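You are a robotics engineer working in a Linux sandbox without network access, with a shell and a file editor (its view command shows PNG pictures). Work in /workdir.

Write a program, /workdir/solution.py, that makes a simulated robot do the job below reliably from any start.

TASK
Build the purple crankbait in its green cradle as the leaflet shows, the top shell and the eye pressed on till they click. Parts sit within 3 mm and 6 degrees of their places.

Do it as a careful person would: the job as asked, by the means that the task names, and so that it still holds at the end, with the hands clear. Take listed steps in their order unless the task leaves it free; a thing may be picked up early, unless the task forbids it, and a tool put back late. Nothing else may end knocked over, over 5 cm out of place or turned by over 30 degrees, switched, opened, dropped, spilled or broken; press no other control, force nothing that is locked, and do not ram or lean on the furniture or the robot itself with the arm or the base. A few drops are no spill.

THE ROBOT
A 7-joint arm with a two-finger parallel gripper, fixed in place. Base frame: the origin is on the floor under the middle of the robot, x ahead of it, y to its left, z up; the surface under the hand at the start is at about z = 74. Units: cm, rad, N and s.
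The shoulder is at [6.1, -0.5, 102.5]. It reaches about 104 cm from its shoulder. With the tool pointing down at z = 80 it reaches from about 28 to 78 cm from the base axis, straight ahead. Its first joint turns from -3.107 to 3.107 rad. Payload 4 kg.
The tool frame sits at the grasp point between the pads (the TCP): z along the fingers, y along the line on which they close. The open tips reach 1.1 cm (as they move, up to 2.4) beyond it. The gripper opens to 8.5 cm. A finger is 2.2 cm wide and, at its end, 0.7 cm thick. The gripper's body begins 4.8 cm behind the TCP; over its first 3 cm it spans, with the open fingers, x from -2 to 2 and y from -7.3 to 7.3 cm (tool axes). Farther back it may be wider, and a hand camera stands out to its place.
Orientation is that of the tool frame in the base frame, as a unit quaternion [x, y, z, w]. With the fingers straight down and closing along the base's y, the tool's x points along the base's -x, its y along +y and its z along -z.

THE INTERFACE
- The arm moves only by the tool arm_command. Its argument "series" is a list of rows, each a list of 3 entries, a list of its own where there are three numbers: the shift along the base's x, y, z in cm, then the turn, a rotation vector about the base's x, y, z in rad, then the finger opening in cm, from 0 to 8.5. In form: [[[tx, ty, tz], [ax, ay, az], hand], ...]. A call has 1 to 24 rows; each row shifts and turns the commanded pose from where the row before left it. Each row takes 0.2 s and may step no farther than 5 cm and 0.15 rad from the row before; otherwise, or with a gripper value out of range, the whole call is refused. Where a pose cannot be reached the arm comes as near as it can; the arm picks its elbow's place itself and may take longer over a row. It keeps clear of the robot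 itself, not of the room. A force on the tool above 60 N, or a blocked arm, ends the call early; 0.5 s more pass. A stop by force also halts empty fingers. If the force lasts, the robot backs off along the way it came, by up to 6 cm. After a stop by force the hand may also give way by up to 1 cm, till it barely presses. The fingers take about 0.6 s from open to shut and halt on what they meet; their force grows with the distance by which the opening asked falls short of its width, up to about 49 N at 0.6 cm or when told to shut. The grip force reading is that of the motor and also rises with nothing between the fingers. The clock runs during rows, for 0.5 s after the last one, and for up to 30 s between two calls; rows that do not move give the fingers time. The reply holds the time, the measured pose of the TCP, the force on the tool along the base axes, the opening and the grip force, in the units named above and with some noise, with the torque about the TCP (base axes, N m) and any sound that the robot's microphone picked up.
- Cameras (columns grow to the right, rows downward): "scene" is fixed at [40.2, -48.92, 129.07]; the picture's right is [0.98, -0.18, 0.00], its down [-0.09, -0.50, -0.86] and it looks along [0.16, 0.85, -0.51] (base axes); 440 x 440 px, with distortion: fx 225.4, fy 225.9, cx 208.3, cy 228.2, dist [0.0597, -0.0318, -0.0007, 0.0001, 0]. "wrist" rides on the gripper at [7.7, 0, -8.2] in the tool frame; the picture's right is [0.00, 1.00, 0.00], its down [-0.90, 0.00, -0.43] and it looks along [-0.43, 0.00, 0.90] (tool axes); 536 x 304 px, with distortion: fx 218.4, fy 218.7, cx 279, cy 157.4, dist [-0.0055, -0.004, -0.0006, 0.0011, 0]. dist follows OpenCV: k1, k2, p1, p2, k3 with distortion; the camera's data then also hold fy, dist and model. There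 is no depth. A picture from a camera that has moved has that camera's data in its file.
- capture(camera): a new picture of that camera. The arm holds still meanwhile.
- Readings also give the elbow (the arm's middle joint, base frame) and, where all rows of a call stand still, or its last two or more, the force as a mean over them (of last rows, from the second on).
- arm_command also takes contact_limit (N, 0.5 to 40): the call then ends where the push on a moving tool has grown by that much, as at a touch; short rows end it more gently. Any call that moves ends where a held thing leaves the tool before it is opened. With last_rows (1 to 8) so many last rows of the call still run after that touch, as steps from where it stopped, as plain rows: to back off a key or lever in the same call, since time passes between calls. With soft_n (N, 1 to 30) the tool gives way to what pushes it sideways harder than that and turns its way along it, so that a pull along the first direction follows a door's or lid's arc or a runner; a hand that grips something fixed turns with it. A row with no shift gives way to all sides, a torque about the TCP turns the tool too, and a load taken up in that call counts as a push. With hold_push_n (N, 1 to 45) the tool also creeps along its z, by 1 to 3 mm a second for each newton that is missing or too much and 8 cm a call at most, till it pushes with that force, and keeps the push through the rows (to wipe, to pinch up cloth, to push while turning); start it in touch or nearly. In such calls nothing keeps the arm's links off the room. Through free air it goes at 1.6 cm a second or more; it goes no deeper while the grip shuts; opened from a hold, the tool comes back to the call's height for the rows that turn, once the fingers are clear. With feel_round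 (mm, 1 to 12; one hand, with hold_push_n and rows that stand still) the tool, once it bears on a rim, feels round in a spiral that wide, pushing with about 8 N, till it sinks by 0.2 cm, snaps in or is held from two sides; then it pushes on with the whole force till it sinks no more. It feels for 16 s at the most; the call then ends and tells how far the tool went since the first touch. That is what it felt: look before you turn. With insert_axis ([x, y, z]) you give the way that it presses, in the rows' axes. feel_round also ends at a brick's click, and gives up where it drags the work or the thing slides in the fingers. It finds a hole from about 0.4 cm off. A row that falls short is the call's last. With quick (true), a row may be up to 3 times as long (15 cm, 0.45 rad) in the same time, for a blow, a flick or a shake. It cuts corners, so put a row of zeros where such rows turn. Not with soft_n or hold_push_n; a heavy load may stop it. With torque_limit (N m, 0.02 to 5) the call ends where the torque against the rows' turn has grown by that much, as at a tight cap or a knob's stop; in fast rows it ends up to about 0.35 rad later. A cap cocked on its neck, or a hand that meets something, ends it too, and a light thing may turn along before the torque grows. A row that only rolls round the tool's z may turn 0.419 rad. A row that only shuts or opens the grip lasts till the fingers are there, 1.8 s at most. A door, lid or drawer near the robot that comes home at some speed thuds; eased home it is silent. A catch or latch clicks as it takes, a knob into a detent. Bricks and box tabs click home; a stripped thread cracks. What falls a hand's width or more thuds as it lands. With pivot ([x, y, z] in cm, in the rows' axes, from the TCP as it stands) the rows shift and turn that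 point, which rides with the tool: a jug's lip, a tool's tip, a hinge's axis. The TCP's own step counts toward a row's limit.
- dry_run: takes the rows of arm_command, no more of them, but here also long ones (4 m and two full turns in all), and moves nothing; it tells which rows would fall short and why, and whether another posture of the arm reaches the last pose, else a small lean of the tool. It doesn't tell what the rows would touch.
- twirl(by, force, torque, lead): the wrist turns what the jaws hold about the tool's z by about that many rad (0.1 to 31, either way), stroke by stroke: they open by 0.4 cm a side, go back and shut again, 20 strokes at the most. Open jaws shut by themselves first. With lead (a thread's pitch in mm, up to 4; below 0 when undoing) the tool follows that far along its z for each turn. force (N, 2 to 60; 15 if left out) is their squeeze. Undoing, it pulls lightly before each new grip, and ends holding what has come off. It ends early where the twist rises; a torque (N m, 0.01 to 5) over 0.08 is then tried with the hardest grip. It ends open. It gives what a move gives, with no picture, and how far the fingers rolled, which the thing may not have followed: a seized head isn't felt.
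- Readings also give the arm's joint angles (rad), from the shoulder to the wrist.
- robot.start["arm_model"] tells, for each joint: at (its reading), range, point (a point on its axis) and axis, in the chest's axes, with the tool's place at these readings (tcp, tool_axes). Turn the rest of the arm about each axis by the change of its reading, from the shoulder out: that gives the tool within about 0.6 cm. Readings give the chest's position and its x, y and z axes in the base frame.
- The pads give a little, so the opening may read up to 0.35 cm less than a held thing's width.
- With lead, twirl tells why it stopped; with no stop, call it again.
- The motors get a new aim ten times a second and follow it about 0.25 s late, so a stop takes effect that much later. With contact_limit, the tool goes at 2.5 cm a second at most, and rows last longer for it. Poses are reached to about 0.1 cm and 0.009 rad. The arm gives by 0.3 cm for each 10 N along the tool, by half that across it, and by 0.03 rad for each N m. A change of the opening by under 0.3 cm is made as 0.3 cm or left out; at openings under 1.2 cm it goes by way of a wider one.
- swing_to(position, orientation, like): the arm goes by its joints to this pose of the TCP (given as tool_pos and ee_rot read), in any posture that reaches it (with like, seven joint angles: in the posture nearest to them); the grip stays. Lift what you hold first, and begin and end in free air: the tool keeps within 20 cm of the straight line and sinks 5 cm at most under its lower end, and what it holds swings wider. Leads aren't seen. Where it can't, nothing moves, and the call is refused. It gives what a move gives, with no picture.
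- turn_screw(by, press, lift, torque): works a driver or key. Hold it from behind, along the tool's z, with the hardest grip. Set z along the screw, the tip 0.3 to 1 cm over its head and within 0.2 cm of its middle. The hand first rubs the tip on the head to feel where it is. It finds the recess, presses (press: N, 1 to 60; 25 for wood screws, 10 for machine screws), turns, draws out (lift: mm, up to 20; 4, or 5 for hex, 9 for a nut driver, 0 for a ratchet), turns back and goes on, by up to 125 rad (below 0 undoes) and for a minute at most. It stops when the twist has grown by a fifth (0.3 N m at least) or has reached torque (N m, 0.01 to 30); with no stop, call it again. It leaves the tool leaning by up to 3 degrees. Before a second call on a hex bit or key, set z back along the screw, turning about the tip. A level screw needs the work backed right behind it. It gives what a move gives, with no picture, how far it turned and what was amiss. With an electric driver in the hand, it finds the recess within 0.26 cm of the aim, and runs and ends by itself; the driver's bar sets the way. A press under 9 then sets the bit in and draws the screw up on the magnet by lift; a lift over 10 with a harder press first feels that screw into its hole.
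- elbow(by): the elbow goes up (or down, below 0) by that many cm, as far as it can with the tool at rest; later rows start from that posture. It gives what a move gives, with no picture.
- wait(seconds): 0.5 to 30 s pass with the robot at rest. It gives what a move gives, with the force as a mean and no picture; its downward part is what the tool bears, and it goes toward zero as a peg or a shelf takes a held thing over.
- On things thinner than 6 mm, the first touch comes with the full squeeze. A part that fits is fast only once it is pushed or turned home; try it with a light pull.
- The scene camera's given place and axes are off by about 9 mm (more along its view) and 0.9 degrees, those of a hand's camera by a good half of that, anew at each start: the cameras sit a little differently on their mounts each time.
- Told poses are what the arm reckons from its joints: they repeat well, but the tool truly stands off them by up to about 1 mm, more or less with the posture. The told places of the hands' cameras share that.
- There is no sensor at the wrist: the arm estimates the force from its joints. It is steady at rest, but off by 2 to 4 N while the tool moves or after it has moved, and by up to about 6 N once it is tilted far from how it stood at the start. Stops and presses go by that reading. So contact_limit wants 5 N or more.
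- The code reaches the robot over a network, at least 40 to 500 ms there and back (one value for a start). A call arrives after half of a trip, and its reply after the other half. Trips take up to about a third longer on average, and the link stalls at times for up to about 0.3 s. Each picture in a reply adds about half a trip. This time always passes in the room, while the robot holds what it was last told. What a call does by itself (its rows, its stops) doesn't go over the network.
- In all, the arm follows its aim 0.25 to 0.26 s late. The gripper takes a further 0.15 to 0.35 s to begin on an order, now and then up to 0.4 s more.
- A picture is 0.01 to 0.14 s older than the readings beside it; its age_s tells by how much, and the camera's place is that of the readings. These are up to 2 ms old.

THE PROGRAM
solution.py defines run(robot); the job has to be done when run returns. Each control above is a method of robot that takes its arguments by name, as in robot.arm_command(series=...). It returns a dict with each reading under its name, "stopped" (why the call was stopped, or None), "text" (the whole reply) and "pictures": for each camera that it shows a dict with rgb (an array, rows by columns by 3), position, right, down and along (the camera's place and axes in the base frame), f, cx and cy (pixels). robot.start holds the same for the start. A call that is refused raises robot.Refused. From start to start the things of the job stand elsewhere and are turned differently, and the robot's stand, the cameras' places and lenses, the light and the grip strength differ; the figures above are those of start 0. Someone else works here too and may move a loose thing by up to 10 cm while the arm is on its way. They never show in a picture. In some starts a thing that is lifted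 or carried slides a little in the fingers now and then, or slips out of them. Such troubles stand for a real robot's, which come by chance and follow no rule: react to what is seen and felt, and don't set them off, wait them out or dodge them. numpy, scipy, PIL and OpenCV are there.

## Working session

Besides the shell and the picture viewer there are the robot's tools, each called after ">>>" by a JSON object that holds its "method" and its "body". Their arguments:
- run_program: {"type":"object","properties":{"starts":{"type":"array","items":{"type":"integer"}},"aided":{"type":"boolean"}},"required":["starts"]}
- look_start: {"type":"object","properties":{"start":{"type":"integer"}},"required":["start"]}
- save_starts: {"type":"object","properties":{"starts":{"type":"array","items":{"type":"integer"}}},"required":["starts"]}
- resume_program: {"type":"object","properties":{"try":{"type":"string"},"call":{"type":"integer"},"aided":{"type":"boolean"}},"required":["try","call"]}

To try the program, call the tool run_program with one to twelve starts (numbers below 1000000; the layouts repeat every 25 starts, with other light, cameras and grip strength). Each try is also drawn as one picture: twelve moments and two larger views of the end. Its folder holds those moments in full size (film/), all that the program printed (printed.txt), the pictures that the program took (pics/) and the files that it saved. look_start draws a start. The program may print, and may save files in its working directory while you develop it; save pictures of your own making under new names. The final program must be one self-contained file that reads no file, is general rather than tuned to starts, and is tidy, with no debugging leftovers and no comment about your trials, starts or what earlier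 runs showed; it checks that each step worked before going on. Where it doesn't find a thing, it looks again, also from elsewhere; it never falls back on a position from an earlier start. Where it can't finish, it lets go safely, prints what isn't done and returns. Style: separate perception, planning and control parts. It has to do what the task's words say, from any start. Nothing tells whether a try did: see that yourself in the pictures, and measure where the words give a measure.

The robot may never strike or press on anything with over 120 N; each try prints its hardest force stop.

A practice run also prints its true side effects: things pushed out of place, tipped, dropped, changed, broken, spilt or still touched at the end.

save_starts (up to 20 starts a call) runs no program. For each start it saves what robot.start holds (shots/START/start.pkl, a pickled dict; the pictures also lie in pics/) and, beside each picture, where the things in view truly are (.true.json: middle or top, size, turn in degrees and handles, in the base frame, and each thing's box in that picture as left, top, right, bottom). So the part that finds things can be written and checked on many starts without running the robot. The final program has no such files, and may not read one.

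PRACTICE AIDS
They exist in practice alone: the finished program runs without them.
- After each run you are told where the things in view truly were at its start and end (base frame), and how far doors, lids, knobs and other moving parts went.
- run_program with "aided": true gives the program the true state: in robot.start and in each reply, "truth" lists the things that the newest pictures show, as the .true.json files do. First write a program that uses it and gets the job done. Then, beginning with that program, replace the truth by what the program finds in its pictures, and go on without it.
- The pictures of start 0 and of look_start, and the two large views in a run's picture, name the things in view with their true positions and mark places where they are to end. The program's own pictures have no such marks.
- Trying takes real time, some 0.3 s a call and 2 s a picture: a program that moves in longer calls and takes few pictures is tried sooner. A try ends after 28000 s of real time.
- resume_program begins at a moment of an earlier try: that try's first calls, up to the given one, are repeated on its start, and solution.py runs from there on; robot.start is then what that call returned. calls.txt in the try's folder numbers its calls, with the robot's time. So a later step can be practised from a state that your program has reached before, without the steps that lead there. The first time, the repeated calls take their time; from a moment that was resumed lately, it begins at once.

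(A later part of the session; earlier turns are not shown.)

```bash
cd /workdir && wc -l src/*.py dev/x8.py && cat src/10_geometry.py src/20_shapes.py
```

```text
  127 src/10_geometry.py
  151 src/20_shapes.py
  191 src/30_vision.py
  130 src/35_search.py
   21 src/37_parts.py
   75 src/40_kin.py
   61 src/45_plan.py
  155 src/60_arm.py
   49 src/65_eyes.py
  119 dev/x8.py
 1079 total
"""Builds the rattling crankbait in its cradle, in the order of the leaflet.

The parts of this file: geometry, the shapes of the things, perception, planning, control
and the job itself. Lengths are in cm, angles in rad and forces in N.
"""
import cv2
import numpy as np
from scipy.interpolate import PchipInterpolator
from scipy.spatial.transform import Rotation

# ======================================================================================
# Geometry
# ======================================================================================

X, Y, Z = np.eye(3)
DEG = np.pi / 180


def unit(v):
    return v / np.maximum(np.linalg.norm(v, axis=-1, keepdims=True), 1e-9)


def turn(vector):
    return Rotation.from_rotvec(vector).as_matrix()


def turn_vector(matrix):
    return Rotation.from_matrix(matrix).as_rotvec()


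def wrap(angle):
    return (angle + np.pi) % (2 * np.pi) - np.pi


def heading(v):
    return np.arctan2(v[1], v[0])


def direction(angle):
    return np.array([np.cos(angle), np.sin(angle), 0.0])


class Pose:
    """A rigid frame: its origin p and its axes, the columns of R."""

    def __init__(self, p=(0, 0, 0), R=np.eye(3)):
        self.p = np.array(p, float)
        self.R = np.array(R, float)

    @staticmethod
    def level(x, y, z, yaw=0.0):
        return Pose((x, y, z), turn(Z * yaw))

    def __mul__(self, other):
        return Pose(self.p + self.R @ other.p, self.R @ other.R)

    def __call__(self, points):
        return np.asarray(points, float) @ self.R.T + self.p

    def inverse(self):
        return Pose(-self.R.T @ self.p, self.R.T)

    def shifted(self, by):
        """Shifted along the outer axes."""
        return Pose(self.p + by, self.R)

    def nudged(self, step):
        """Shifted and turned along its own axes by six numbers."""
        return self * Pose(step[:3], turn(step[3:]))

    def step_to(self, other):
        """The six numbers that nudge this pose onto the other."""
        between = self.inverse() * other
        return np.r_[between.p, turn_vector(between.R)]

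    def distance(self, other):
        return np.linalg.norm(self.p - other.p)

    def angle(self, other):
        return np.linalg.norm(turn_vector(self.R.T @ other.R))

    @property
    def yaw(self):
        return heading(self.R[:, 0])

    @property
    def tilt(self):
        return np.arccos(np.clip(self.R[2, 2], -1, 1))


def hand_axes(yaw, pitch=0.0, roll=0.0):
    """Axes of a tool that points down, its camera side (x) heading along yaw.

    A positive pitch swings the fingertips toward the camera side.
    """
    return turn(Z * yaw) @ turn(X * roll) @ turn(-Y * pitch) @ np.diag([1.0, -1.0, -1.0])


def rectangle(x, y, length, width, radius=0.0):
    """Corners of a rectangle, anticlockwise, rounded if a radius is given."""
    corners = []
    for k, (sx, sy) in enumerate([(1, 1), (-1, 1), (-1, -1), (1, -1)]):
        centre = np.array([x + sx * (length / 2 - radius), y + sy * (width / 2 - radius)])
        for a in np.linspace(0, np.pi / 2, 4 if radius else 1) + k * np.pi / 2:
            corners.append(centre + radius * direction(a)[:2])
    return np.array(corners)


def circle(x, y, radius):
    return np.array([(x, y) + radius * direction(a)[:2] for a in np.arange(24) * np.pi / 12])


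def at_height(outline, z):
    return np.c_[np.asarray(outline, float), np.full(len(outline), z)]


def box(xs, ys, zs):
    return np.array([(x, y, z) for x in xs for y in ys for z in zs], float)


def revolved(profile, axis):
    """Points on a round body, from (place along the axis, radius) pairs."""
    a, b = np.roll(axis, 1), np.roll(axis, 2)
    return np.array([axis * h + r * (a * np.cos(t) + b * np.sin(t))
                     for h, r in profile for t in np.arange(24) * np.pi / 12])


# ======================================================================================
# Shapes of the things, each in its own frame
# ======================================================================================

class Outline:
    """The rim of a level face or mark; in its channel the inside is bright or dark."""

    def __init__(self, corners, z, channel, bright=True, spacing=0.25, closed=True):
        self.channel = channel
        corners = at_height(corners, z)
        self.points, self.tangents = along_edges(corners, spacing, closed)
        self.to_dark = np.cross(self.tangents, Z) * (1 if bright else -1)

    def seen_from(self, eye):
        return self.points, self.tangents, self.to_dark


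class Silhouette:
    """The contour of a convex body, which depends on where it is seen from."""

    def __init__(self, cloud, channel, bright=True, spacing=0.25):
        self.cloud, self.channel, self.spacing = cloud, channel, spacing
        self.sign = 1 if bright else -1

    def seen_from(self, eye):
        middle = self.cloud.mean(0)
        rays = unit(self.cloud - eye)
        ahead = unit(rays.mean(0))
        side = unit(np.cross(ahead, np.eye(3)[np.argmin(abs(ahead))]))
        flat = np.c_[rays @ side, rays @ np.cross(ahead, side)] / (rays @ ahead)[:, None]
        hull = cv2.convexHull(flat.astype(np.float32), returnPoints=False).ravel()
        points, tangents = along_edges(self.cloud[hull], self.spacing)
        outward = unit(np.cross(tangents, points - eye))
        outward *= np.sign(np.sum(outward * (points - middle), axis=1))[:, None]
        return points, tangents, outward * self.sign


class Crease:
    """A straight edge with a dark side."""

    def __init__(self, start, end, to_dark, channel, spacing=0.12):
        self.channel = channel
        self.points, self.tangents = along_edges(np.array([start, end], float), spacing, False)
        self.to_dark = np.tile(to_dark, (len(self.points), 1))

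    def seen_from(self, eye):
        return self.points, self.tangents, self.to_dark


def along_edges(corners, spacing, closed=True):
    """Evenly spaced points on a chain of corners, with the chain's direction there."""
    chain = np.vstack([corners, corners[:1]]) if closed else corners
    sides = np.diff(chain, axis=0)
    ends = np.r_[0, np.cumsum(np.linalg.norm(sides, axis=1))]
    count = max(2, int(round(ends[-1] / spacing)))
    places = (np.arange(count) + 0.5) * ends[-1] / count
    side = np.searchsorted(ends, places) - 1
    tangents = unit(sides[side])
    return chain[side] + tangents * (places - ends[side])[:, None], tangents


TABLE = 74.0
BOARD_TOP = 1.2

# The shells: x runs from nose to tail, the belly is at -y, z = 0 is the parting face.
SHELL_DEPTH = 1.4
half_width = PchipInterpolator(
    [-8.5, -8.45, -8.3, -8, -7.5, -7, -6, -5, -4, -3, -2, -1, 0, 1, 2, 3, 4, 5, 6, 7, 7.5, 8, 8.3, 8.45, 8.5],
    [0.3, 0.55, 0.84, 1.17, 1.52, 1.76, 2.11, 2.32, 2.45, 2.54, 2.57, 2.53, 2.47, 2.38, 2.25, 2.07, 1.87,
     1.66, 1.43, 1.19, 1.07, 0.89, 0.68, 0.48, 0.3])


def shell_outline(length=1.0, width=1.0):
    xs = 8.5 * np.sin(np.linspace(-np.pi / 2, np.pi / 2, 41))
    ys = half_width(xs)
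    return np.r_[np.c_[xs, -ys], np.c_[xs, ys][::-1]] * [length, width]


SHELL_DOME = np.vstack([at_height(shell_outline(length, width), z) for z, length, width in
                        [(0, 1, 1), (0.5, 0.994, 0.955), (0.9, 0.981, 0.9), (1.2, 0.95, 0.8), (1.4, 0.91, 0.58)]])
BALLAST_POCKETS = [(-3.5, -1.31), (1.31, -1.155)]
BALL_POCKETS = [(-3.4, 1.1), (-1.4, 1.2), (0.6, 1.1)]
SWIVEL_POCKETS = [(-7.31, 0.2, np.pi), (-1.09, -1.36, -np.pi / 2), (7.22, 0.0, 0.0)]
LIP_SLOT = Pose.level(-5.55, -0.55, 0, -135 * DEG)
EYE_HOLE = (-6.21, 0.21)

OPEN_SHELL_EDGES = (
    [Outline(shell_outline(), 0, "pale", spacing=0.35)]
    + [Outline(rectangle(x, y, 2.2, 1.29, 0.12), 0, "pale", False) for x, y in BALLAST_POCKETS]
    + [Outline(rectangle(x, y, 1.4, 1.4, 0.52), 0, "pale", False) for x, y in BALL_POCKETS]
    + [Outline(Pose.level(x, y, 0, a)(at_height(rectangle(0, 0, 1.37, 1.07, 0.12), 0))[:, :2],
               0, "pale", False, closed=False) for x, y, a in SWIVEL_POCKETS]
    + [Outline(LIP_SLOT(at_height(rectangle(0.85, 0, 1.7, 0.4), 0))[:, :2], 0, "pale", False, 0.15, False)])

STRIPES = [[(-2.96 + 1.765 * k, 1.05 - 0.11 * k), (-2.76 + 1.765 * k, -0.955 + 0.115 * k),
            (-2.10 + 1.765 * k, 1.02 - 0.11 * k)] for k in range(5)]
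TOP_SHELL_EDGES = ([Silhouette(SHELL_DOME, "purple", spacing=0.3)]
                   + [Outline(stripe, SHELL_DEPTH, "purple", False, 0.2) for stripe in STRIPES]
                   + [Outline(circle(*EYE_HOLE, 0.29), SHELL_DEPTH, "purple", False, 0.07)])

# The cradle and the fittings board: z = 0 is the table.
CRADLE_PLATE = rectangle(0, 0, 25, 13)
CRADLE_LABEL = rectangle(2.0, -5.2, 10.0, 1.3)
CRADLE_BLOCK = [(9.5, 3.4), (-9.5, 3.4), (-9.5, -0.15), (-4.0, -3.4), (9.5, -3.4)]
CRADLE_HOLLOW = [(-5.8, -2.28), (-2.5, -2.68), (1.6, -2.43), (5.5, -1.62), (8.58, -0.85), (8.58, 0.85),
                 (5.5, 1.62), (1.6, 2.43), (-2.5, 2.68), (-5.8, 2.28), (-7.6, 1.6), (-8.55, 0.78), (-8.55, -0.6)]
CRADLE_TOP = 2.4
SHELL_IN_CRADLE = Pose((0, 0, 3.2))
CRADLE_EDGES = [
    Outline([(-5.8, -2.33)] + CRADLE_BLOCK[3:] + CRADLE_BLOCK[:3], CRADLE_TOP, "light", True, 0.35, False),
    Outline(CRADLE_LABEL, BOARD_TOP, "light", spacing=0.3)]
HOLLOW_EDGES = [Outline(CRADLE_HOLLOW, CRADLE_TOP, "light", False, 0.3, False)]

BOARD_PLATE = rectangle(0, 0, 20, 22)
BOARD_LABEL = rectangle(0, -10.18, 9.0, 1.4)
BOARD_EDGES = [Silhouette(box((-10, 10), (-11, 11), (0, BOARD_TOP)), "yellow", spacing=0.6),
               Outline(BOARD_LABEL, BOARD_TOP, "pale", spacing=0.3)]

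# The fingers, in the tool frame.
FINGER_HALF_WIDTH = 1.1
FINGER_THICKNESS = 0.7
WIDE_OPEN = 8.5


def tip_reach(gap):
    """How far the fingertips stand out beyond the tool's origin at an opening."""
    return np.interp(gap, [1.2, 2, 3, 4, 5, 6, 7, 8.5], [2.4, 2.38, 2.32, 2.22, 2.07, 1.87, 1.61, 1.06])


def finger_edges(gap):
    """The edges of the two pads that the hand camera sees against the table."""
    tip, edges = tip_reach(gap), []
    for side in (-1, 1):
        y = side * gap / 2
        edges += [Crease((-0.8, y, tip), (0.8, y, tip), -Z, "light"),
                  Crease((-FINGER_HALF_WIDTH, y, tip - 0.3), (-FINGER_HALF_WIDTH, y, tip - 3.2), X, "light")]
    return edges


def finger_bodies(gap):
    """Boxes that hold the pads and their links."""
    tip, bodies = tip_reach(gap), []
    for side in (-1, 1):
        inner = side * gap / 2
        bodies += [np.vstack([box((-1.1, 1.1), (inner, inner + side * 0.75), (tip, tip - 3.8)),
                              box((-0.8, 0.8), (inner + side * 1.5,), (tip - 2.0, tip - 3.8))]),
                   box((-1.5, 1.5), (inner + side * 0.3, inner + side * 3.6), (tip - 3.9, tip - 5.5)),
                   box((-2.0, 2.0), (side * 2.0, side * 7.3), (tip - 5.6, tip - 7.0))]
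    return bodies
```

```bash
cd /workdir && cat src/30_vision.py src/35_search.py src/37_parts.py
```

```text
# ======================================================================================
# Perception
# ======================================================================================

CHANNELS = {"light": (0.3, 0.55, 0.15), "pale": (0.1, 0.4, 0.5), "purple": (0, -1, 1),
            "yellow": (0.5, 0.5, -1), "red": (1, -1, 0), "lime": (-0.5, 1.5, -1)}


def told_camera(picture):
    u, _, vt = np.linalg.svd(np.array([picture[k] for k in ("right", "down", "along")], float).T)
    return Pose(picture["position"], u @ vt)


class View:
    """A picture with its camera; the hand camera is placed by the tool's pose and its mount."""

    def __init__(self, picture, white, tool=None, mount=None, gap=WIDE_OPEN):
        self.rgb = np.asarray(picture["rgb"], np.float32)[..., :3] / np.float32(white)
        self.camera = told_camera(picture) if tool is None else tool * mount
        self.focal = np.array([picture["f"], picture.get("fy", picture["f"])], float)
        self.centre = np.array([picture["cx"], picture["cy"]], float)
        self.distortion = np.array(picture.get("dist", np.zeros(5)), float)
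        self.tool, self.gap = tool, gap
        self._channels = {}
        self.clear = np.ones(self.rgb.shape[:2], np.uint8)
        if tool is not None:
            for body in finger_bodies(gap):
                self.hide(tool(body))

    def hide(self, cloud, margin=2):
        """Leaves the picture of a convex body out of all later measurements."""
        hull = cv2.convexHull(np.round(self.project(cloud)).clip(-5000, 5000).astype(np.int32))
        cv2.fillConvexPoly(self.clear, hull, 0)
        cv2.polylines(self.clear, [hull], True, 0, 2 * margin - 1)

    def project(self, points, camera=None):
        camera = camera or self.camera
        local = (np.asarray(points, float) - camera.p) @ camera.R
        depth = np.maximum(local[..., 2], 0.05)
        x, y = local[..., 0] / depth, local[..., 1] / depth
        k1, k2, p1, p2 = self.distortion[:4]
        r = np.minimum(x * x + y * y, 2.5)
        near_x, near_y = np.clip(x, -2, 2), np.clip(y, -2, 2)
        radial = 1 + k1 * r + k2 * r * r
        bent = np.stack([x * radial + 2 * p1 * near_x * near_y + p2 * (r + 2 * near_x ** 2),
                         y * radial + 2 * p2 * near_x * near_y + p1 * (r + 2 * near_y ** 2)], -1)
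        return bent * self.focal + self.centre

    def channel(self, name):
        if name not in self._channels:
            self._channels[name] = self.rgb @ np.float32(CHANNELS[name])
        return self._channels[name]

    def shows(self, pixels):
        """Which pixels lie in the picture and are not hidden."""
        height, width = self.clear.shape
        u, v = np.moveaxis(np.round(np.clip(pixels, -9, 9999)).astype(int), -1, 0)
        inside = (u > 0) & (u < width - 1) & (v > 0) & (v < height - 1)
        return inside & (self.clear[v.clip(0, height - 1), u.clip(0, width - 1)] > 0)


def sample(image, pixels):
    pixels = np.clip(pixels, -99, 9999).astype(np.float32)
    return cv2.remap(image, pixels[..., 0], pixels[..., 1], cv2.INTER_LINEAR, borderMode=cv2.BORDER_REPLICATE)


class EdgeMatches:
    """Where a view shows the edges of a shape, searched across each edge within a reach in pixels."""

    STEP = 0.5
    LEAST_CONTRAST = 5.0

    def __init__(self, view, edges, pose, reach, masked=True):
        eye = pose.inverse()(view.camera.p)
        found = [self._search(view, edge, pose, eye, reach, masked) for edge in edges]
        self.points, self.normals, self.pixels, self.weights = (np.concatenate(part) for part in zip(*found))
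        self.view = view

    def _search(self, view, edge, pose, eye, reach, masked):
        points, tangents, to_dark = edge.seen_from(eye)
        pixels = view.project(pose(points))
        along = unit(view.project(pose(points + 0.02 * tangents)) - pixels)
        normals = np.c_[-along[:, 1], along[:, 0]]
        normals *= np.sign(np.sum(normals * (view.project(pose(points + 0.02 * to_dark)) - pixels), 1))[:, None]
        if masked:
            shown = view.shows(pixels + 1.5 * normals) & view.shows(pixels - 1.5 * normals)
            points, pixels, along, normals = points[shown], pixels[shown], along[shown], normals[shown]
        if not len(points):
            return points, normals, pixels, np.zeros(0)
        offsets = np.arange(-reach - 2, reach + 2.01, self.STEP)
        line = pixels[:, None] + offsets[None, :, None] * normals[:, None]
        image = view.channel(edge.channel)
        profile = sum(sample(image, line + k * along[:, None]) for k in (-1, 0, 1)) / 3
        contrast = self._drop(profile)[:, 1:-1]
        # A lens blurs light, not picture values: brightness edges are located with the gamma undone.
        drop = self._drop(profile ** 2.2 if edge.channel in ("light", "pale") else profile)
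        before, here, after, offsets = drop[:, :-2], drop[:, 1:-1], drop[:, 2:], offsets[3:-3]
        peaks = (here >= before) & (here > after) & (contrast > self.LEAST_CONTRAST)
        if masked:
            peaks &= view.shows(line)[:, 3:-3]
        merit = peaks * np.sqrt(np.maximum(contrast, 0)) * np.exp(-0.5 * (offsets / reach) ** 2)
        pick = np.arange(len(points)), merit.argmax(1)
        a, b, c = before[pick], here[pick], after[pick]
        shift = offsets[pick[1]] + self.STEP * np.clip(0.5 * (a - c) / np.minimum(a - 2 * b + c, -1e-3), -1, 1)
        weights = peaks[pick] * np.clip(contrast[pick] / 20, 0, 1)
        return points, normals, pixels + shift[:, None] * normals, weights

    @staticmethod
    def _drop(profile):
        return (profile[:, :-4] + profile[:, 1:-3] - profile[:, 3:-1] - profile[:, 4:]) / 1.5

    def misses(self, pose, camera=None):
        """How far, in pixels, each edge point of the shape at a pose is from its match."""
        return np.sum((self.view.project(pose(self.points), camera) - self.pixels) * self.normals, axis=1)


EDGE_NOISE = 0.6


def robust_solve(misses, weights, start, spread, tolerance):
    """The numbers, expected within a spread round zero, that best remove the misses."""
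    x, spread = np.array(start, float), np.array(spread, float)
    free = np.flatnonzero(spread > 0)
    base = misses(x)
    slopes = np.array([(misses(x + 1e-4 * np.eye(len(x))[k]) - base) / 1e-4 for k in free]).T
    step = np.zeros(len(free))
    for _ in range(5):
        trust = weights / (1 + ((base + slopes @ step) / tolerance) ** 2) ** 2 / EDGE_NOISE ** 2
        normal = slopes.T @ (slopes * trust[:, None]) + np.diag(spread[free] ** -2.0)
        step = -np.linalg.solve(normal, slopes.T @ (trust * base) + x[free] / spread[free] ** 2)
    x[free] += step
    return x


class Fit:
    """A measured pose, the number of edge points in view and the share of them that agree."""

    def __init__(self, pose, matches):
        self.pose = pose
        agree = np.concatenate([(abs(m.misses(pose)) < 1.0) & (m.weights > 0) for m in matches])
        self.count = len(agree)
        self.share = float(agree.mean()) if len(agree) else 0.0

    def good(self, share=0.6, count=40):
        return self.share >= share and self.count >= count


def narrowing(reach):
    reaches = [reach]
    while reaches[-1] > 2:
        reaches.append(max(2, round(reaches[-1] * 0.65)))
    return reaches + [2]


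def fit_pose(views, edges, guess, spread, reach=6):
    """Moves a shape from a guess, within a spread for each of its six freedoms, onto its edges."""
    x = np.zeros(6)
    for r in narrowing(reach):
        matches = [EdgeMatches(view, edges, guess.nudged(x), r) for view in views]
        weights = np.concatenate([m.weights for m in matches])
        if np.count_nonzero(weights) < 4:
            break

        def misses(step):
            pose = guess.nudged(step)
            return np.concatenate([m.misses(pose) for m in matches])

        x = robust_solve(misses, weights, x, spread, 0.6 * r)
    return Fit(guess.nudged(x), matches)


def calibrate_mount(views, mount, cradle):
    """How the hand camera truly sits, from views of the cradle and of the fingers in them."""
    edges = CRADLE_EDGES + HOLLOW_EDGES
    x = np.zeros(12)
    spread = [0.6] * 3 + [0.015] * 3 + [2, 2, 0.3, 0.004, 0.004, 0.1]
    for reach in (14, 10, 7, 5, 3, 2, 2):
        matches = [EdgeMatches(view, edges, cradle.nudged(x[6:]), reach) for view in views]
        fingers = [EdgeMatches(view, finger_edges(view.gap), view.tool, reach, masked=False) for view in views]

        def misses(values):
            on_tool, pose = mount.nudged(values[:6]), cradle.nudged(values[6:])
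            return np.concatenate([m.misses(pose, m.view.tool * on_tool) for m in matches]
                                  + [m.misses(m.view.tool, m.view.tool * on_tool) for m in fingers])

        x = robust_solve(misses, np.concatenate([m.weights for m in matches + fingers]), x, spread, 0.6 * reach)
        for view in views:
            view.camera = view.tool * mount.nudged(x[:6])
    return mount.nudged(x[:6]), Fit(cradle.nudged(x[6:]), matches)


def white_point(picture):
    """The colour cast of a picture, taken from its grey table and scaled to a standard brightness."""
    rgb = cv2.blur(np.asarray(picture["rgb"], np.float32)[..., :3], (5, 5))[::3, ::3].reshape(-1, 3)
    logs = np.log(rgb[(rgb.min(1) > 40) & (rgb.max(1) < 250)])
    if len(logs) < 100:
        return np.ones(3)
    tints, cast = logs - logs.mean(1, keepdims=True), np.zeros(3)
    for radius in (0.2, 0.12, 0.08, 0.06):
        weights = np.exp(-np.sum((tints - cast) ** 2, axis=1) / radius ** 2) + 1e-12
        cast = weights @ tints / weights.sum()
    return np.exp(cast + weights @ logs.mean(1) / weights.sum()) / 110


def ramp(value, low, high):
    return np.clip((value - low) / (high - low), 0, 1)


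def likeness(rgb, colour):
    """From 0 to 1, how much pixels look like a colour."""
    r, g, b = np.moveaxis(np.log(rgb + 8), -1, 0)
    if colour == "green":
        return ramp(g - r, 0.07, 0.17) * ramp(g - b, 0.02, 0.1)
    if colour == "wood":
        return ramp(r - b, 0.18, 0.35) * ramp(r - g, 0.04, 0.1) * ramp(r - g, 0.6, 0.45)
    if colour == "purple":
        return ramp(b - g, 0.2, 0.4) * ramp(r - g, 0.0, 0.1)
    if colour == "lime":
        return ramp(g - b, 0.35, 0.55) * ramp(r - g, 0.1, 0.04) * ramp(r - g, -0.25, -0.15)
    if colour == "red":
        return ramp(r - g, 0.5, 0.8) * ramp(r - b, 0.4, 0.7)
    if colour == "brass":
        return ramp(r - b, 0.85, 1.1) * ramp(r - g, 0.12, 0.2) * ramp(r - g, 0.65, 0.5)
    grey = ramp(abs(r - b - 0.05), 0.32, 0.2) * ramp(abs(g - r), 0.16, 0.08)
    if colour == "dark":
        return ramp(g, np.log(100), np.log(75)) * grey
    return ramp(g, np.log(85), np.log(175)) * grey


class PlanView:
    """A view redrawn as seen from straight above, true at one height."""

    def __init__(self, view, centre, radius, z, cell):
        self.origin, self.z, self.cell = np.asarray(centre)[:2] - radius, z, cell
        steps = np.arange(0, 2 * radius, cell)
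        xs, ys = np.meshgrid(self.origin[0] + steps, self.origin[1] + steps)
        pixels = view.project(np.dstack([xs, ys, np.full(xs.shape, z)]))
        self.rgb, self.shown = sample(view.rgb, pixels), view.shows(pixels)

    def matches(self, pattern, count=3, turns=60):
        """The best separate (score, level pose) pairs for a pattern.

        A pattern is a list of (colour, outline, cut-out or None, weight): the score is the
        weighted sum of the colour's mean likeness in these areas.
        """
        radius = max(np.linalg.norm(outline, axis=1).max() for _, outline, _, _ in pattern)
        half = int(radius / self.cell) + 2
        maps = {colour: ((likeness(self.rgb, colour) - 0.4) * self.shown).astype(np.float32)
                for colour, *_ in pattern}
        best, best_yaw = np.full(self.shown.shape, -9.0), np.zeros(self.shown.shape)
        for yaw in np.arange(turns) * 2 * np.pi / turns:
            score = sum(cv2.filter2D(image, -1, self._kernel(pattern, colour, yaw, half),
                                     borderType=cv2.BORDER_CONSTANT) for colour, image in maps.items())
            best_yaw[score > best] = yaw
            best = np.maximum(best, score)
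        found = []
        for _ in range(count):
            row, column = np.unravel_index(best.argmax(), best.shape)
            x, y = self.origin + self.cell * np.array([column, row])
            found.append((best[row, column], Pose.level(x, y, self.z, best_yaw[row, column])))
            cv2.circle(best, (int(column), int(row)), int(0.6 * half), -9.0, -1)
        return found

    def _kernel(self, pattern, wanted, yaw, half):
        kernel = np.zeros((2 * half + 1, 2 * half + 1), np.float32)
        for colour, outline, cut_out, weight in pattern:
            if colour != wanted:
                continue
            area = np.zeros_like(kernel)
            for corners, value in ((outline, 1.0), (cut_out, 0.0)):
                if corners is not None:
                    cells = np.asarray(corners) @ turn(Z * yaw)[:2, :2].T / self.cell + half
                    cv2.fillPoly(area, [np.round(cells * 16).astype(np.int32)], value, cv2.LINE_8, 4)
            kernel += weight * area / max(area.sum(), 1)
        return kernel


class Thing:
    """What it takes to find one kind of thing: a plan pattern at a height, and edges to fit."""

    def __init__(self, name, pattern, pattern_z, frame_z, edges, spread, turns=(0, np.pi), cell=0.3):
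        self.name, self.pattern, self.edges, self.spread = name, pattern, edges, spread
        self.pattern_z, self.frame_z, self.turns, self.cell = pattern_z, frame_z, turns, cell

    def guesses(self, view, centre, radius, count=3):
        plan = PlanView(view, centre, radius, TABLE + self.pattern_z, self.cell)
        return [(score, pose.shifted(Z * (self.frame_z - self.pattern_z)))
                for score, pose in plan.matches(self.pattern, count) if score > 0.25]

    def candidates(self, view, centre, radius):
        """Fits near the likely places within a radius of a centre, the best first."""
        fits = [max((self.fit([view], pose * Pose.level(0, 0, 0, extra), 1.0) for extra in self.turns),
                    key=lambda fit: fit.share) for _, pose in self.guesses(view, centre, radius)]
        return sorted(fits, key=lambda fit: -fit.share * min(fit.count, 120))

    def fit(self, views, guess, reach=0.5, spread=None):
        """Fits the edges, which may lie up to a reach in cm off the guess."""
        pixels = reach * views[-1].focal[0] / views[-1].camera.distance(guess)
        return fit_pose(views, self.edges, guess, spread or self.spread, int(np.clip(pixels, 3, 14)))


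STANDING = [2, 2, 0.15, 0.003, 0.003, 0.15]
LYING = [2, 2, 1.0, 0.15, 0.15, 0.15]
CRADLE = Thing("cradle",
               [("green", CRADLE_PLATE, CRADLE_LABEL, 1.0), ("green", CRADLE_LABEL, None, -0.2),
                ("green", rectangle(0, 0, 30, 18), CRADLE_PLATE, -0.8)],
               BOARD_TOP, 0, CRADLE_EDGES + HOLLOW_EDGES, STANDING, cell=0.5)
BOARD = Thing("fittings board",
              [("wood", BOARD_PLATE, BOARD_LABEL, 1.0), ("wood", BOARD_LABEL, None, -0.2),
               ("wood", rectangle(0, 0, 25, 27), BOARD_PLATE, -0.8)],
              BOARD_TOP, 0, BOARD_EDGES, STANDING, np.arange(4) * np.pi / 2, cell=0.5)
OPEN_SHELL = Thing("open shell",
                   [("white", shell_outline(), None, 2.0), ("white", shell_outline(1.12, 1.4), shell_outline(), -1.2)]
                   + [("white", rectangle(x, y, 1.8, 0.9), None, -0.22) for x, y in BALLAST_POCKETS]
                   + [("white", rectangle(x, y, 0.9, 0.9), None, -0.12) for x, y in BALL_POCKETS],
                   3.0, 3.0, OPEN_SHELL_EDGES, LYING)
TOP_SHELL = Thing("top shell",
                  [("purple", shell_outline(), None, 1.0), ("purple", shell_outline(1.2, 1.6), shell_outline(), -1.0)],
                  2.4, 1.6, TOP_SHELL_EDGES, LYING)


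class Kind:
    """How one kind of fitting is gripped: its width, and the fingertips' place in its frame."""

    def __init__(self, name, width, tips, depth):
        self.name, self.width, self.tips, self.depth = name, width, np.array(tips, float), depth


BALLAST = Kind("ballast", 1.1, (0, 0, -0.3), 0.55)
BALL = Kind("rattle ball", 1.2, (0, 0, -0.35), 0.6)
SWIVEL = Kind("swivel", 0.9, (0, 0, -0.25), 0.45)
LIP = Kind("diving lip", 0.3, (3.9, 0, 0.0), 0.6)
EYE = Kind("eye", 1.3, (0, 0, -0.1), 0.6)
Q = np.pi / 2
FITTINGS = (
    [(BALLAST, Pose.level(x, 5, 2.65, Q), Pose.level(*p, 0)) for x, p in zip((-6, -1), BALLAST_POCKETS)]
    + [(BALL, Pose.level(x, -7.2, 2.5, Q), Pose.level(*p, 0)) for x, p in zip((-6, -1, 4), BALL_POCKETS)]
    + [(SWIVEL, Pose.level(x, -2.6, 2.55, Q), Pose.level(*p[:2], 0, p[2])) for x, p in zip((-6, -1, 4), SWIVEL_POCKETS)]
    + [(LIP, Pose.level(5.5, 3, 3.2, Q), LIP_SLOT * Pose((0.12, 0, 0)))])
EYE_FITTING = (EYE, Pose.level(8, -5, 2.4, Q), Pose((*EYE_HOLE, SHELL_DEPTH)))
```

```bash
cd /workdir && cat src/40_kin.py src/45_plan.py src/60_arm.py src/65_eyes.py
```

```text
# ======================================================================================
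# Planning
# ======================================================================================

class Kinematics:
    """The arm's model: what it reaches, and with which joint angles when its elbow is up."""

    def __init__(self, start):
        model = start["arm_model"]
        chest = Pose(start["chest position"], np.array(start["chest axes"]).T)
        self.at, self.limits = np.array(model["at"]), np.array(model["range"])
        self.points, self.axes = chest(model["point"]), unit(np.array(model["axis"]) @ chest.R.T)
        self.tool = chest * Pose(model["tcp"], np.array(model["tool_axes"]).T)
        self.shoulder = np.r_[self.points[0, :2], self.points[1, 2]]
        self.upper, self.fore = np.linalg.norm(self.points[[3, 5]] - self.points[[1, 3]], axis=1)
        self.hand = np.linalg.norm(self.tool.p - self.points[5])

    def azimuth(self, point):
        return heading(point - self.shoulder)

    def radius(self, point):
        return np.linalg.norm((point - self.shoulder)[:2])

    def place(self, azimuth, radius, z):
        return np.r_[(self.shoulder + radius * direction(azimuth))[:2], z]

    def spare_reach(self, pose):
        """How much farther from the shoulder the wrist could be."""
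        return self.upper + self.fore - np.linalg.norm(pose.p - self.hand * pose.R[:, 2] - self.shoulder)

    def polar(self, pose):
        """Azimuth, radius, height, lean (two numbers) and twist, the last three from the arm's plane."""
        azimuth = self.azimuth(pose.p)
        axes = turn(-Z * azimuth) @ pose.R
        lean = unit(np.cross(-Z, axes[:, 2])) * np.arccos(np.clip(-axes[2, 2], -1, 1))
        return np.r_[azimuth, self.radius(pose.p), pose.p[2], lean[:2], heading(turn(-lean) @ axes[:, 0])]

    def from_polar(self, values):
        return Pose(self.place(*values[:3]), turn(Z * values[0]) @ turn([*values[3:5], 0]) @ hand_axes(values[5]))

    def twist(self, pose):
        return self.polar(pose)[5]

    def forward(self, angles):
        pose = self.tool
        for k in reversed(range(len(angles))):
            R = turn(self.axes[k] * (angles[k] - self.at[k]))
            pose = Pose(self.points[k] - R @ self.points[k], R) * pose
        return pose

    def posture(self, pose):
        """Joint angles for a pose with the elbow as upright as the joints' ranges allow, or None."""
        wrist = pose.p - self.hand * pose.R[:, 2]
        angles = np.array([self.azimuth(wrist), 0.7, 0, 1.2, 0, 1.1, self.twist(pose)])
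        for swivel in np.arange(0, 1.3, 0.2) * -np.sign(angles[6]):
            angles[2] = swivel
            angles = self._solve(angles, pose, [0, 1, 3, 4, 5, 6])
            if angles is None:
                return None
            if np.all((angles > self.limits[:, 0] + 0.15) & (angles < self.limits[:, 1] - 0.15)):
                return angles
        return None

    def _solve(self, angles, pose, free):
        for _ in range(30):
            error = pose.step_to(self.forward(angles))
            if abs(error).max() < 1e-3:
                return angles
            slopes = np.array([(pose.step_to(self.forward(angles + 1e-5 * np.eye(7)[k])) - error) / 1e-5
                               for k in free]).T
            step = -np.linalg.lstsq(slopes, error, rcond=None)[0]
            angles[free] += step * min(1, 0.3 / abs(step).max())
        return None


def grip_pose(tips, width, yaw=0.0, pitch=0.0, roll=0.0):
    """The tool's pose in a thing's frame, the lowest corner of its fingertips level with a point."""
    axes = hand_axes(yaw, pitch, roll)
    sag = FINGER_HALF_WIDTH * abs(axes[2, 0]) + width / 2 * abs(axes[2, 1])
    return Pose(tips + sag * Z - tip_reach(width) * axes[:, 2], axes)


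class Planner:
    SPARE_REACH = 1.2
    HOVER = 3.5

    def __init__(self, kinematics):
        self.kinematics = kinematics

    def reaches(self, tool):
        return min(self.kinematics.spare_reach(tool.shifted(z * Z)) for z in (0, self.HOVER)) > self.SPARE_REACH

    def strain(self, tool):
        return (abs(self.kinematics.twist(tool)) / np.pi) ** 3 if self.reaches(tool) else np.inf

    def fitting_grip(self, kind, pose, seats):
        options = []
        for yaw in ((np.pi,) if kind is LIP else (0, np.pi)):
            for pitch in np.arange(-30, 31, 2) * DEG:
                grip = grip_pose(kind.tips - 0.7 * abs(np.sin(pitch)) * Z, kind.width, yaw, pitch)
                for k, seat in enumerate(seats):
                    options.append((self.strain(pose * grip) + self.strain(seat * grip) + 10 * abs(pitch), grip, k))
        cost, grip, k = min(options, key=lambda option: option[0])
        if not np.isfinite(cost):
            raise Trouble(f"the {kind.name} is out of reach")
        return grip, k

    def shell_grips(self, pose, tip_z, seat=None, neighbour=None):
        """(grip, opening) pairs for a shell, the best first: upright ones that also reach a seat, else any."""
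        if seat is None:
            leans = [(s, p, r) for s in range(-35, 36, 7) for p in range(-50, 51, 5) for r in (-8, -4, 0, 4, 8)]
        else:
            leans = [(0, p, 0) for p in range(-6, 7, 2)]
        options = []
        for x in (-2.8, -1.8, -3.8, -0.6, -4.8, 0.6):
            width = 2 * half_width(np.clip(-2.2, x - 1, x + 1))
            for skew, pitch, roll in np.array(leans) * DEG:
                opening = min(WIDE_OPEN, width / np.cos(skew) + 2.2 * abs(np.tan(skew)) + 1.3)
                for yaw in (skew, skew + np.pi):
                    grip = grip_pose(np.array([x, 0, tip_z]), width, yaw, pitch, roll)
                    if not self.reaches(pose * grip):
                        continue
                    cost = self.strain(pose * grip) + (0 if seat is None else self.strain(seat * grip))
                    cost += 0.3 * (x + 2.6) ** 2 + 8 * pitch ** 2 + abs(pitch) + 12 * skew ** 2 + 150 * roll ** 2
                    if neighbour is not None:
                        corners = box((-1.1, 0, 1.1), np.outer((-1, 1), (opening / 2, opening / 2 + 0.9)).ravel(), (tip_reach(width),))
                        xs, ys, _ = (neighbour.inverse() * pose * grip)(corners).T
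                        cost += 10 * np.any((abs(xs) < 8.6) & (abs(ys) < half_width(xs.clip(-8.3, 8.3)) + 0.1))
                    if np.isfinite(cost):
                        options.append((cost, x, grip, width, opening))
        best = {}
        for _, x, *option in sorted(options, key=lambda option: option[0]):
            best.setdefault(x, option)
        return list(best.values())


# ======================================================================================
# Control
# ======================================================================================

class Trouble(Exception):
    """A step did not work out."""


class Dropped(Trouble):
    """The held part has left the fingers."""


class Arm:
    """Moves the tool, keeping track of the commanded pose from which rows count."""

    ROWS_PER_CALL = 24
    SAFE_Z = TABLE + 13

    def __init__(self, robot):
        self.robot = robot
        self.kinematics = Kinematics(robot.start)
        self.opening = WIDE_OPEN
        self.held_width = None
        self.clicks = 0
        self._read(robot.start)
        self.aim = self.pose

    def _read(self, reply):
        self.pose = Pose(reply["tool_pos"], Rotation.from_quat(reply["ee_rot"]).as_matrix())
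        self.force = np.array(reply["contact_force"], float)
        self.gap, self.squeeze = reply["finger_gap"], reply["gripper_force"]
        self.joints = np.array(reply["joint angles"], float)
        self.stopped = reply["stopped"]
        self.clicks += any(line.startswith("heard") and ("snap" in line or "click" in line)
                           for line in reply["text"].splitlines())

    def _check_grip(self):
        if self.held_width is not None and self.gap < self.opening + 0.4 * (self.held_width - self.opening):
            self.held_width = None
            raise Dropped("the part slipped out of the fingers")

    def follow(self, poses, **options):
        """Runs through poses, one for each row. False if a call ended early."""
        for first in range(0, len(poses), self.ROWS_PER_CALL):
            rows, aim = [], self.aim
            for pose in poses[first:first + self.ROWS_PER_CALL]:
                rows.append([(pose.p - aim.p).tolist(), turn_vector(pose.R @ aim.R.T).tolist(), float(self.opening)])
                aim = pose
            self._read(self.robot.arm_command(series=rows, **options))
            self.aim = self.pose if self.stopped else aim
            self._check_grip()
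            if self.stopped:
                return False
        return True

    def line(self, target, step):
        between = self.aim.step_to(target)
        count = int(max(np.linalg.norm(between[:3]) / step, np.linalg.norm(between[3:]) / 0.14)) + 1
        return [self.aim.nudged(between * (k + 1) / count) for k in range(count)]

    def _through_air(self, poses):
        """Follows poses on which nothing should be met, and checks the arrival."""
        target = poses[-1]
        if not self.follow(poses):
            raise Trouble(f"a move was stopped: {self.stopped}")
        if self.pose.distance(target) > 0.4:
            self.follow([target] * 3)
        if self.pose.distance(target) > 0.6 or self.pose.angle(target) > 0.05:
            self.aim = self.pose
            raise Trouble("the arm fell short of a pose")
        self.aim = self.aim.nudged(0.25 * self.aim.step_to(self.pose))

    def move(self, target, step=2.5):
        """A straight move through free air."""
        self._through_air(self.line(target, step))

    def rise(self, z):
        """Goes up to a height, nearer to the shoulder if the reach requires it."""
        if self.pose.p[2] < z - 0.3:
            self.move(self.within_reach(self.aim.shifted(Z * (z - self.aim.p[2]))))

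    def within_reach(self, pose):
        inward = -direction(self.kinematics.azimuth(pose.p))
        for _ in range(200):
            if self.kinematics.spare_reach(pose) > 0.5:
                break
            pose = pose.shifted(0.2 * inward)
        return pose

    def travel(self, target):
        """Goes round the shoulder to a pose, turning the wrist the way that its range allows."""
        start, end = self.kinematics.polar(self.aim), self.kinematics.polar(target)
        start[5] = self.joints[6] + wrap(start[5] - self.joints[6])
        if abs(end[5]) > 2.95 and end[5] * start[5] < 0:
            end[5] -= np.sign(end[5]) * 2 * np.pi
        end[0] = start[0] + wrap(end[0] - start[0])
        for count in range(2, 200):
            speeds = np.minimum(np.minimum(np.arange(count), np.arange(count)[::-1]) + 1, 3)
            poses = [self.within_reach(self.kinematics.from_polar(start + (end - start) * share))
                     for share in np.cumsum(speeds)[:-1] / speeds.sum()] + [target]
            if all(a.distance(b) < 3.5 and a.angle(b) < 0.14 for a, b in zip([self.aim] + poses, poses)):
                break
        self._through_air(poses)

    def swing(self, target):
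        """Goes to a high pose by the joints, ending with the elbow up; by rows if that is refused."""
        angles = self.kinematics.posture(target)
        if angles is not None:
            try:
                self._read(self.robot.swing_to(position=target.p.tolist(), like=angles.tolist(),
                                               orientation=Rotation.from_matrix(target.R).as_quat().tolist()))
                self.aim = self.pose
            except self.robot.Refused:
                pass
        if self.pose.distance(target) > 0.5 or self.pose.angle(target) > 0.05:
            self.travel(target)

    def settle(self, target, tolerance=0.035, tries=5):
        """Aims at a nearby pose again until the fingertips stand within a tolerance of it, seen from above."""
        self.move(target, 1.0)
        tips = Z * tip_reach(self.gap)
        for _ in range(tries):
            if np.linalg.norm((self.pose(tips) - target(tips))[:2]) < tolerance:
                return
            self._through_air([target.shifted(0.15 * Z), target])

    def touch(self, target, limit=6.0, step=0.15):
        """Moves slowly toward a pose. True if something was met on the way."""
        return not self.follow(self.line(target, step), contact_limit=limit)

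    def set_fingers(self, opening):
        self.opening = float(np.clip(opening, 0, WIDE_OPEN))
        self.follow([self.aim] * 3)

    def grip(self, width, squeeze):
        """Shuts the fingers on a thing of a known width."""
        self.set_fingers(width - squeeze)
        if abs(self.gap - width) > 0.12 + 0.06 * width:
            raise Trouble(f"the fingers shut to {self.gap:.2f} cm on a part {width:.2f} cm wide")
        self.held_width = self.gap

    def release(self, by):
        self.held_width = None
        self.set_fingers(self.gap + by)

    def press(self, most=52.0):
        """Pushes down harder and harder from a touch. True if it clicked."""
        start, clicks, rest = self.aim, self.clicks, self.force[2]
        for _ in range(20):
            if not self.follow([self.aim.shifted(-0.2 * Z)]) or self.clicks > clicks or self.force[2] - rest > most:
                break
        self.follow(self.line(start.shifted(0.5 * Z), 0.8))
        return self.clicks > clicks


class Eyes:
    """Takes the hand camera to where it sees things, and finds them."""

    def __init__(self, robot, arm):
        self.robot, self.arm, self.kinematics = robot, arm, arm.kinematics
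        self.mount = self.white = None

    def look(self):
        picture = self.robot.capture(camera="wrist")["pictures"]["wrist"]
        if self.mount is None:
            self.mount, self.white = self.arm.pose.inverse() * told_camera(picture), white_point(picture)
        return View(picture, self.white, self.arm.pose, self.mount, self.arm.gap)

    def overview(self, azimuth, radius):
        """A view of the table from high up."""
        self.arm.rise(self.arm.SAFE_Z)
        self.arm.opening = WIDE_OPEN
        place = self.kinematics.place(azimuth, np.clip(radius - 9, 40, 64), TABLE + 27)
        self.arm.swing(Pose(place, hand_axes(azimuth, 33 * DEG)))
        return self.look()

    def find(self, thing, near, within=40):
        """Searches from high up, first near a point, and takes what two views agree on."""
        azimuth, radius = self.kinematics.azimuth(near), self.kinematics.radius(near)
        for aside, outward in [(0, 0), (0.3, 10), (-0.3, 10), (0, -15), (0.7, 0), (-0.7, 0), (1.2, 0), (-1.2, 0)]:
            view = self.overview(azimuth + aside, radius + outward)
            centre = self.kinematics.place(azimuth + aside, radius + outward, TABLE)
            for fit in thing.candidates(view, centre, within):
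                print('   cand', thing.name, show(fit.pose), round(fit.share, 2), fit.count)
                if fit.good(0.55):
                    second = self.overview(self.kinematics.azimuth(fit.pose.p) - 0.12, self.kinematics.radius(fit.pose.p))
                    fit = thing.fit([view, second], fit.pose)
                    print('   both', show(fit.pose), round(fit.share, 2), fit.count)
                    if fit.good():
                        return fit.pose
        raise Trouble(f"the {thing.name} was not found")

    def calibrate(self, cradle):
        azimuth = self.kinematics.azimuth(cradle.p)
        over = self.kinematics.place(azimuth, self.kinematics.radius(cradle.p) - 2, self.arm.SAFE_Z)
        side = direction(azimuth + np.pi / 2)
        views = [self.look()]
        for shift, twist, pitch in [(-11, 0, 25), (11, 0, 25), (0, 0, 0), (0, 120, 0), (0, -120, 0)]:
            self.arm.swing(Pose(over + shift * side, hand_axes(azimuth + twist * DEG, pitch * DEG)))
            views.append(self.look())
        self.mount, fit = calibrate_mount(views, self.mount, cradle)
        return fit
```

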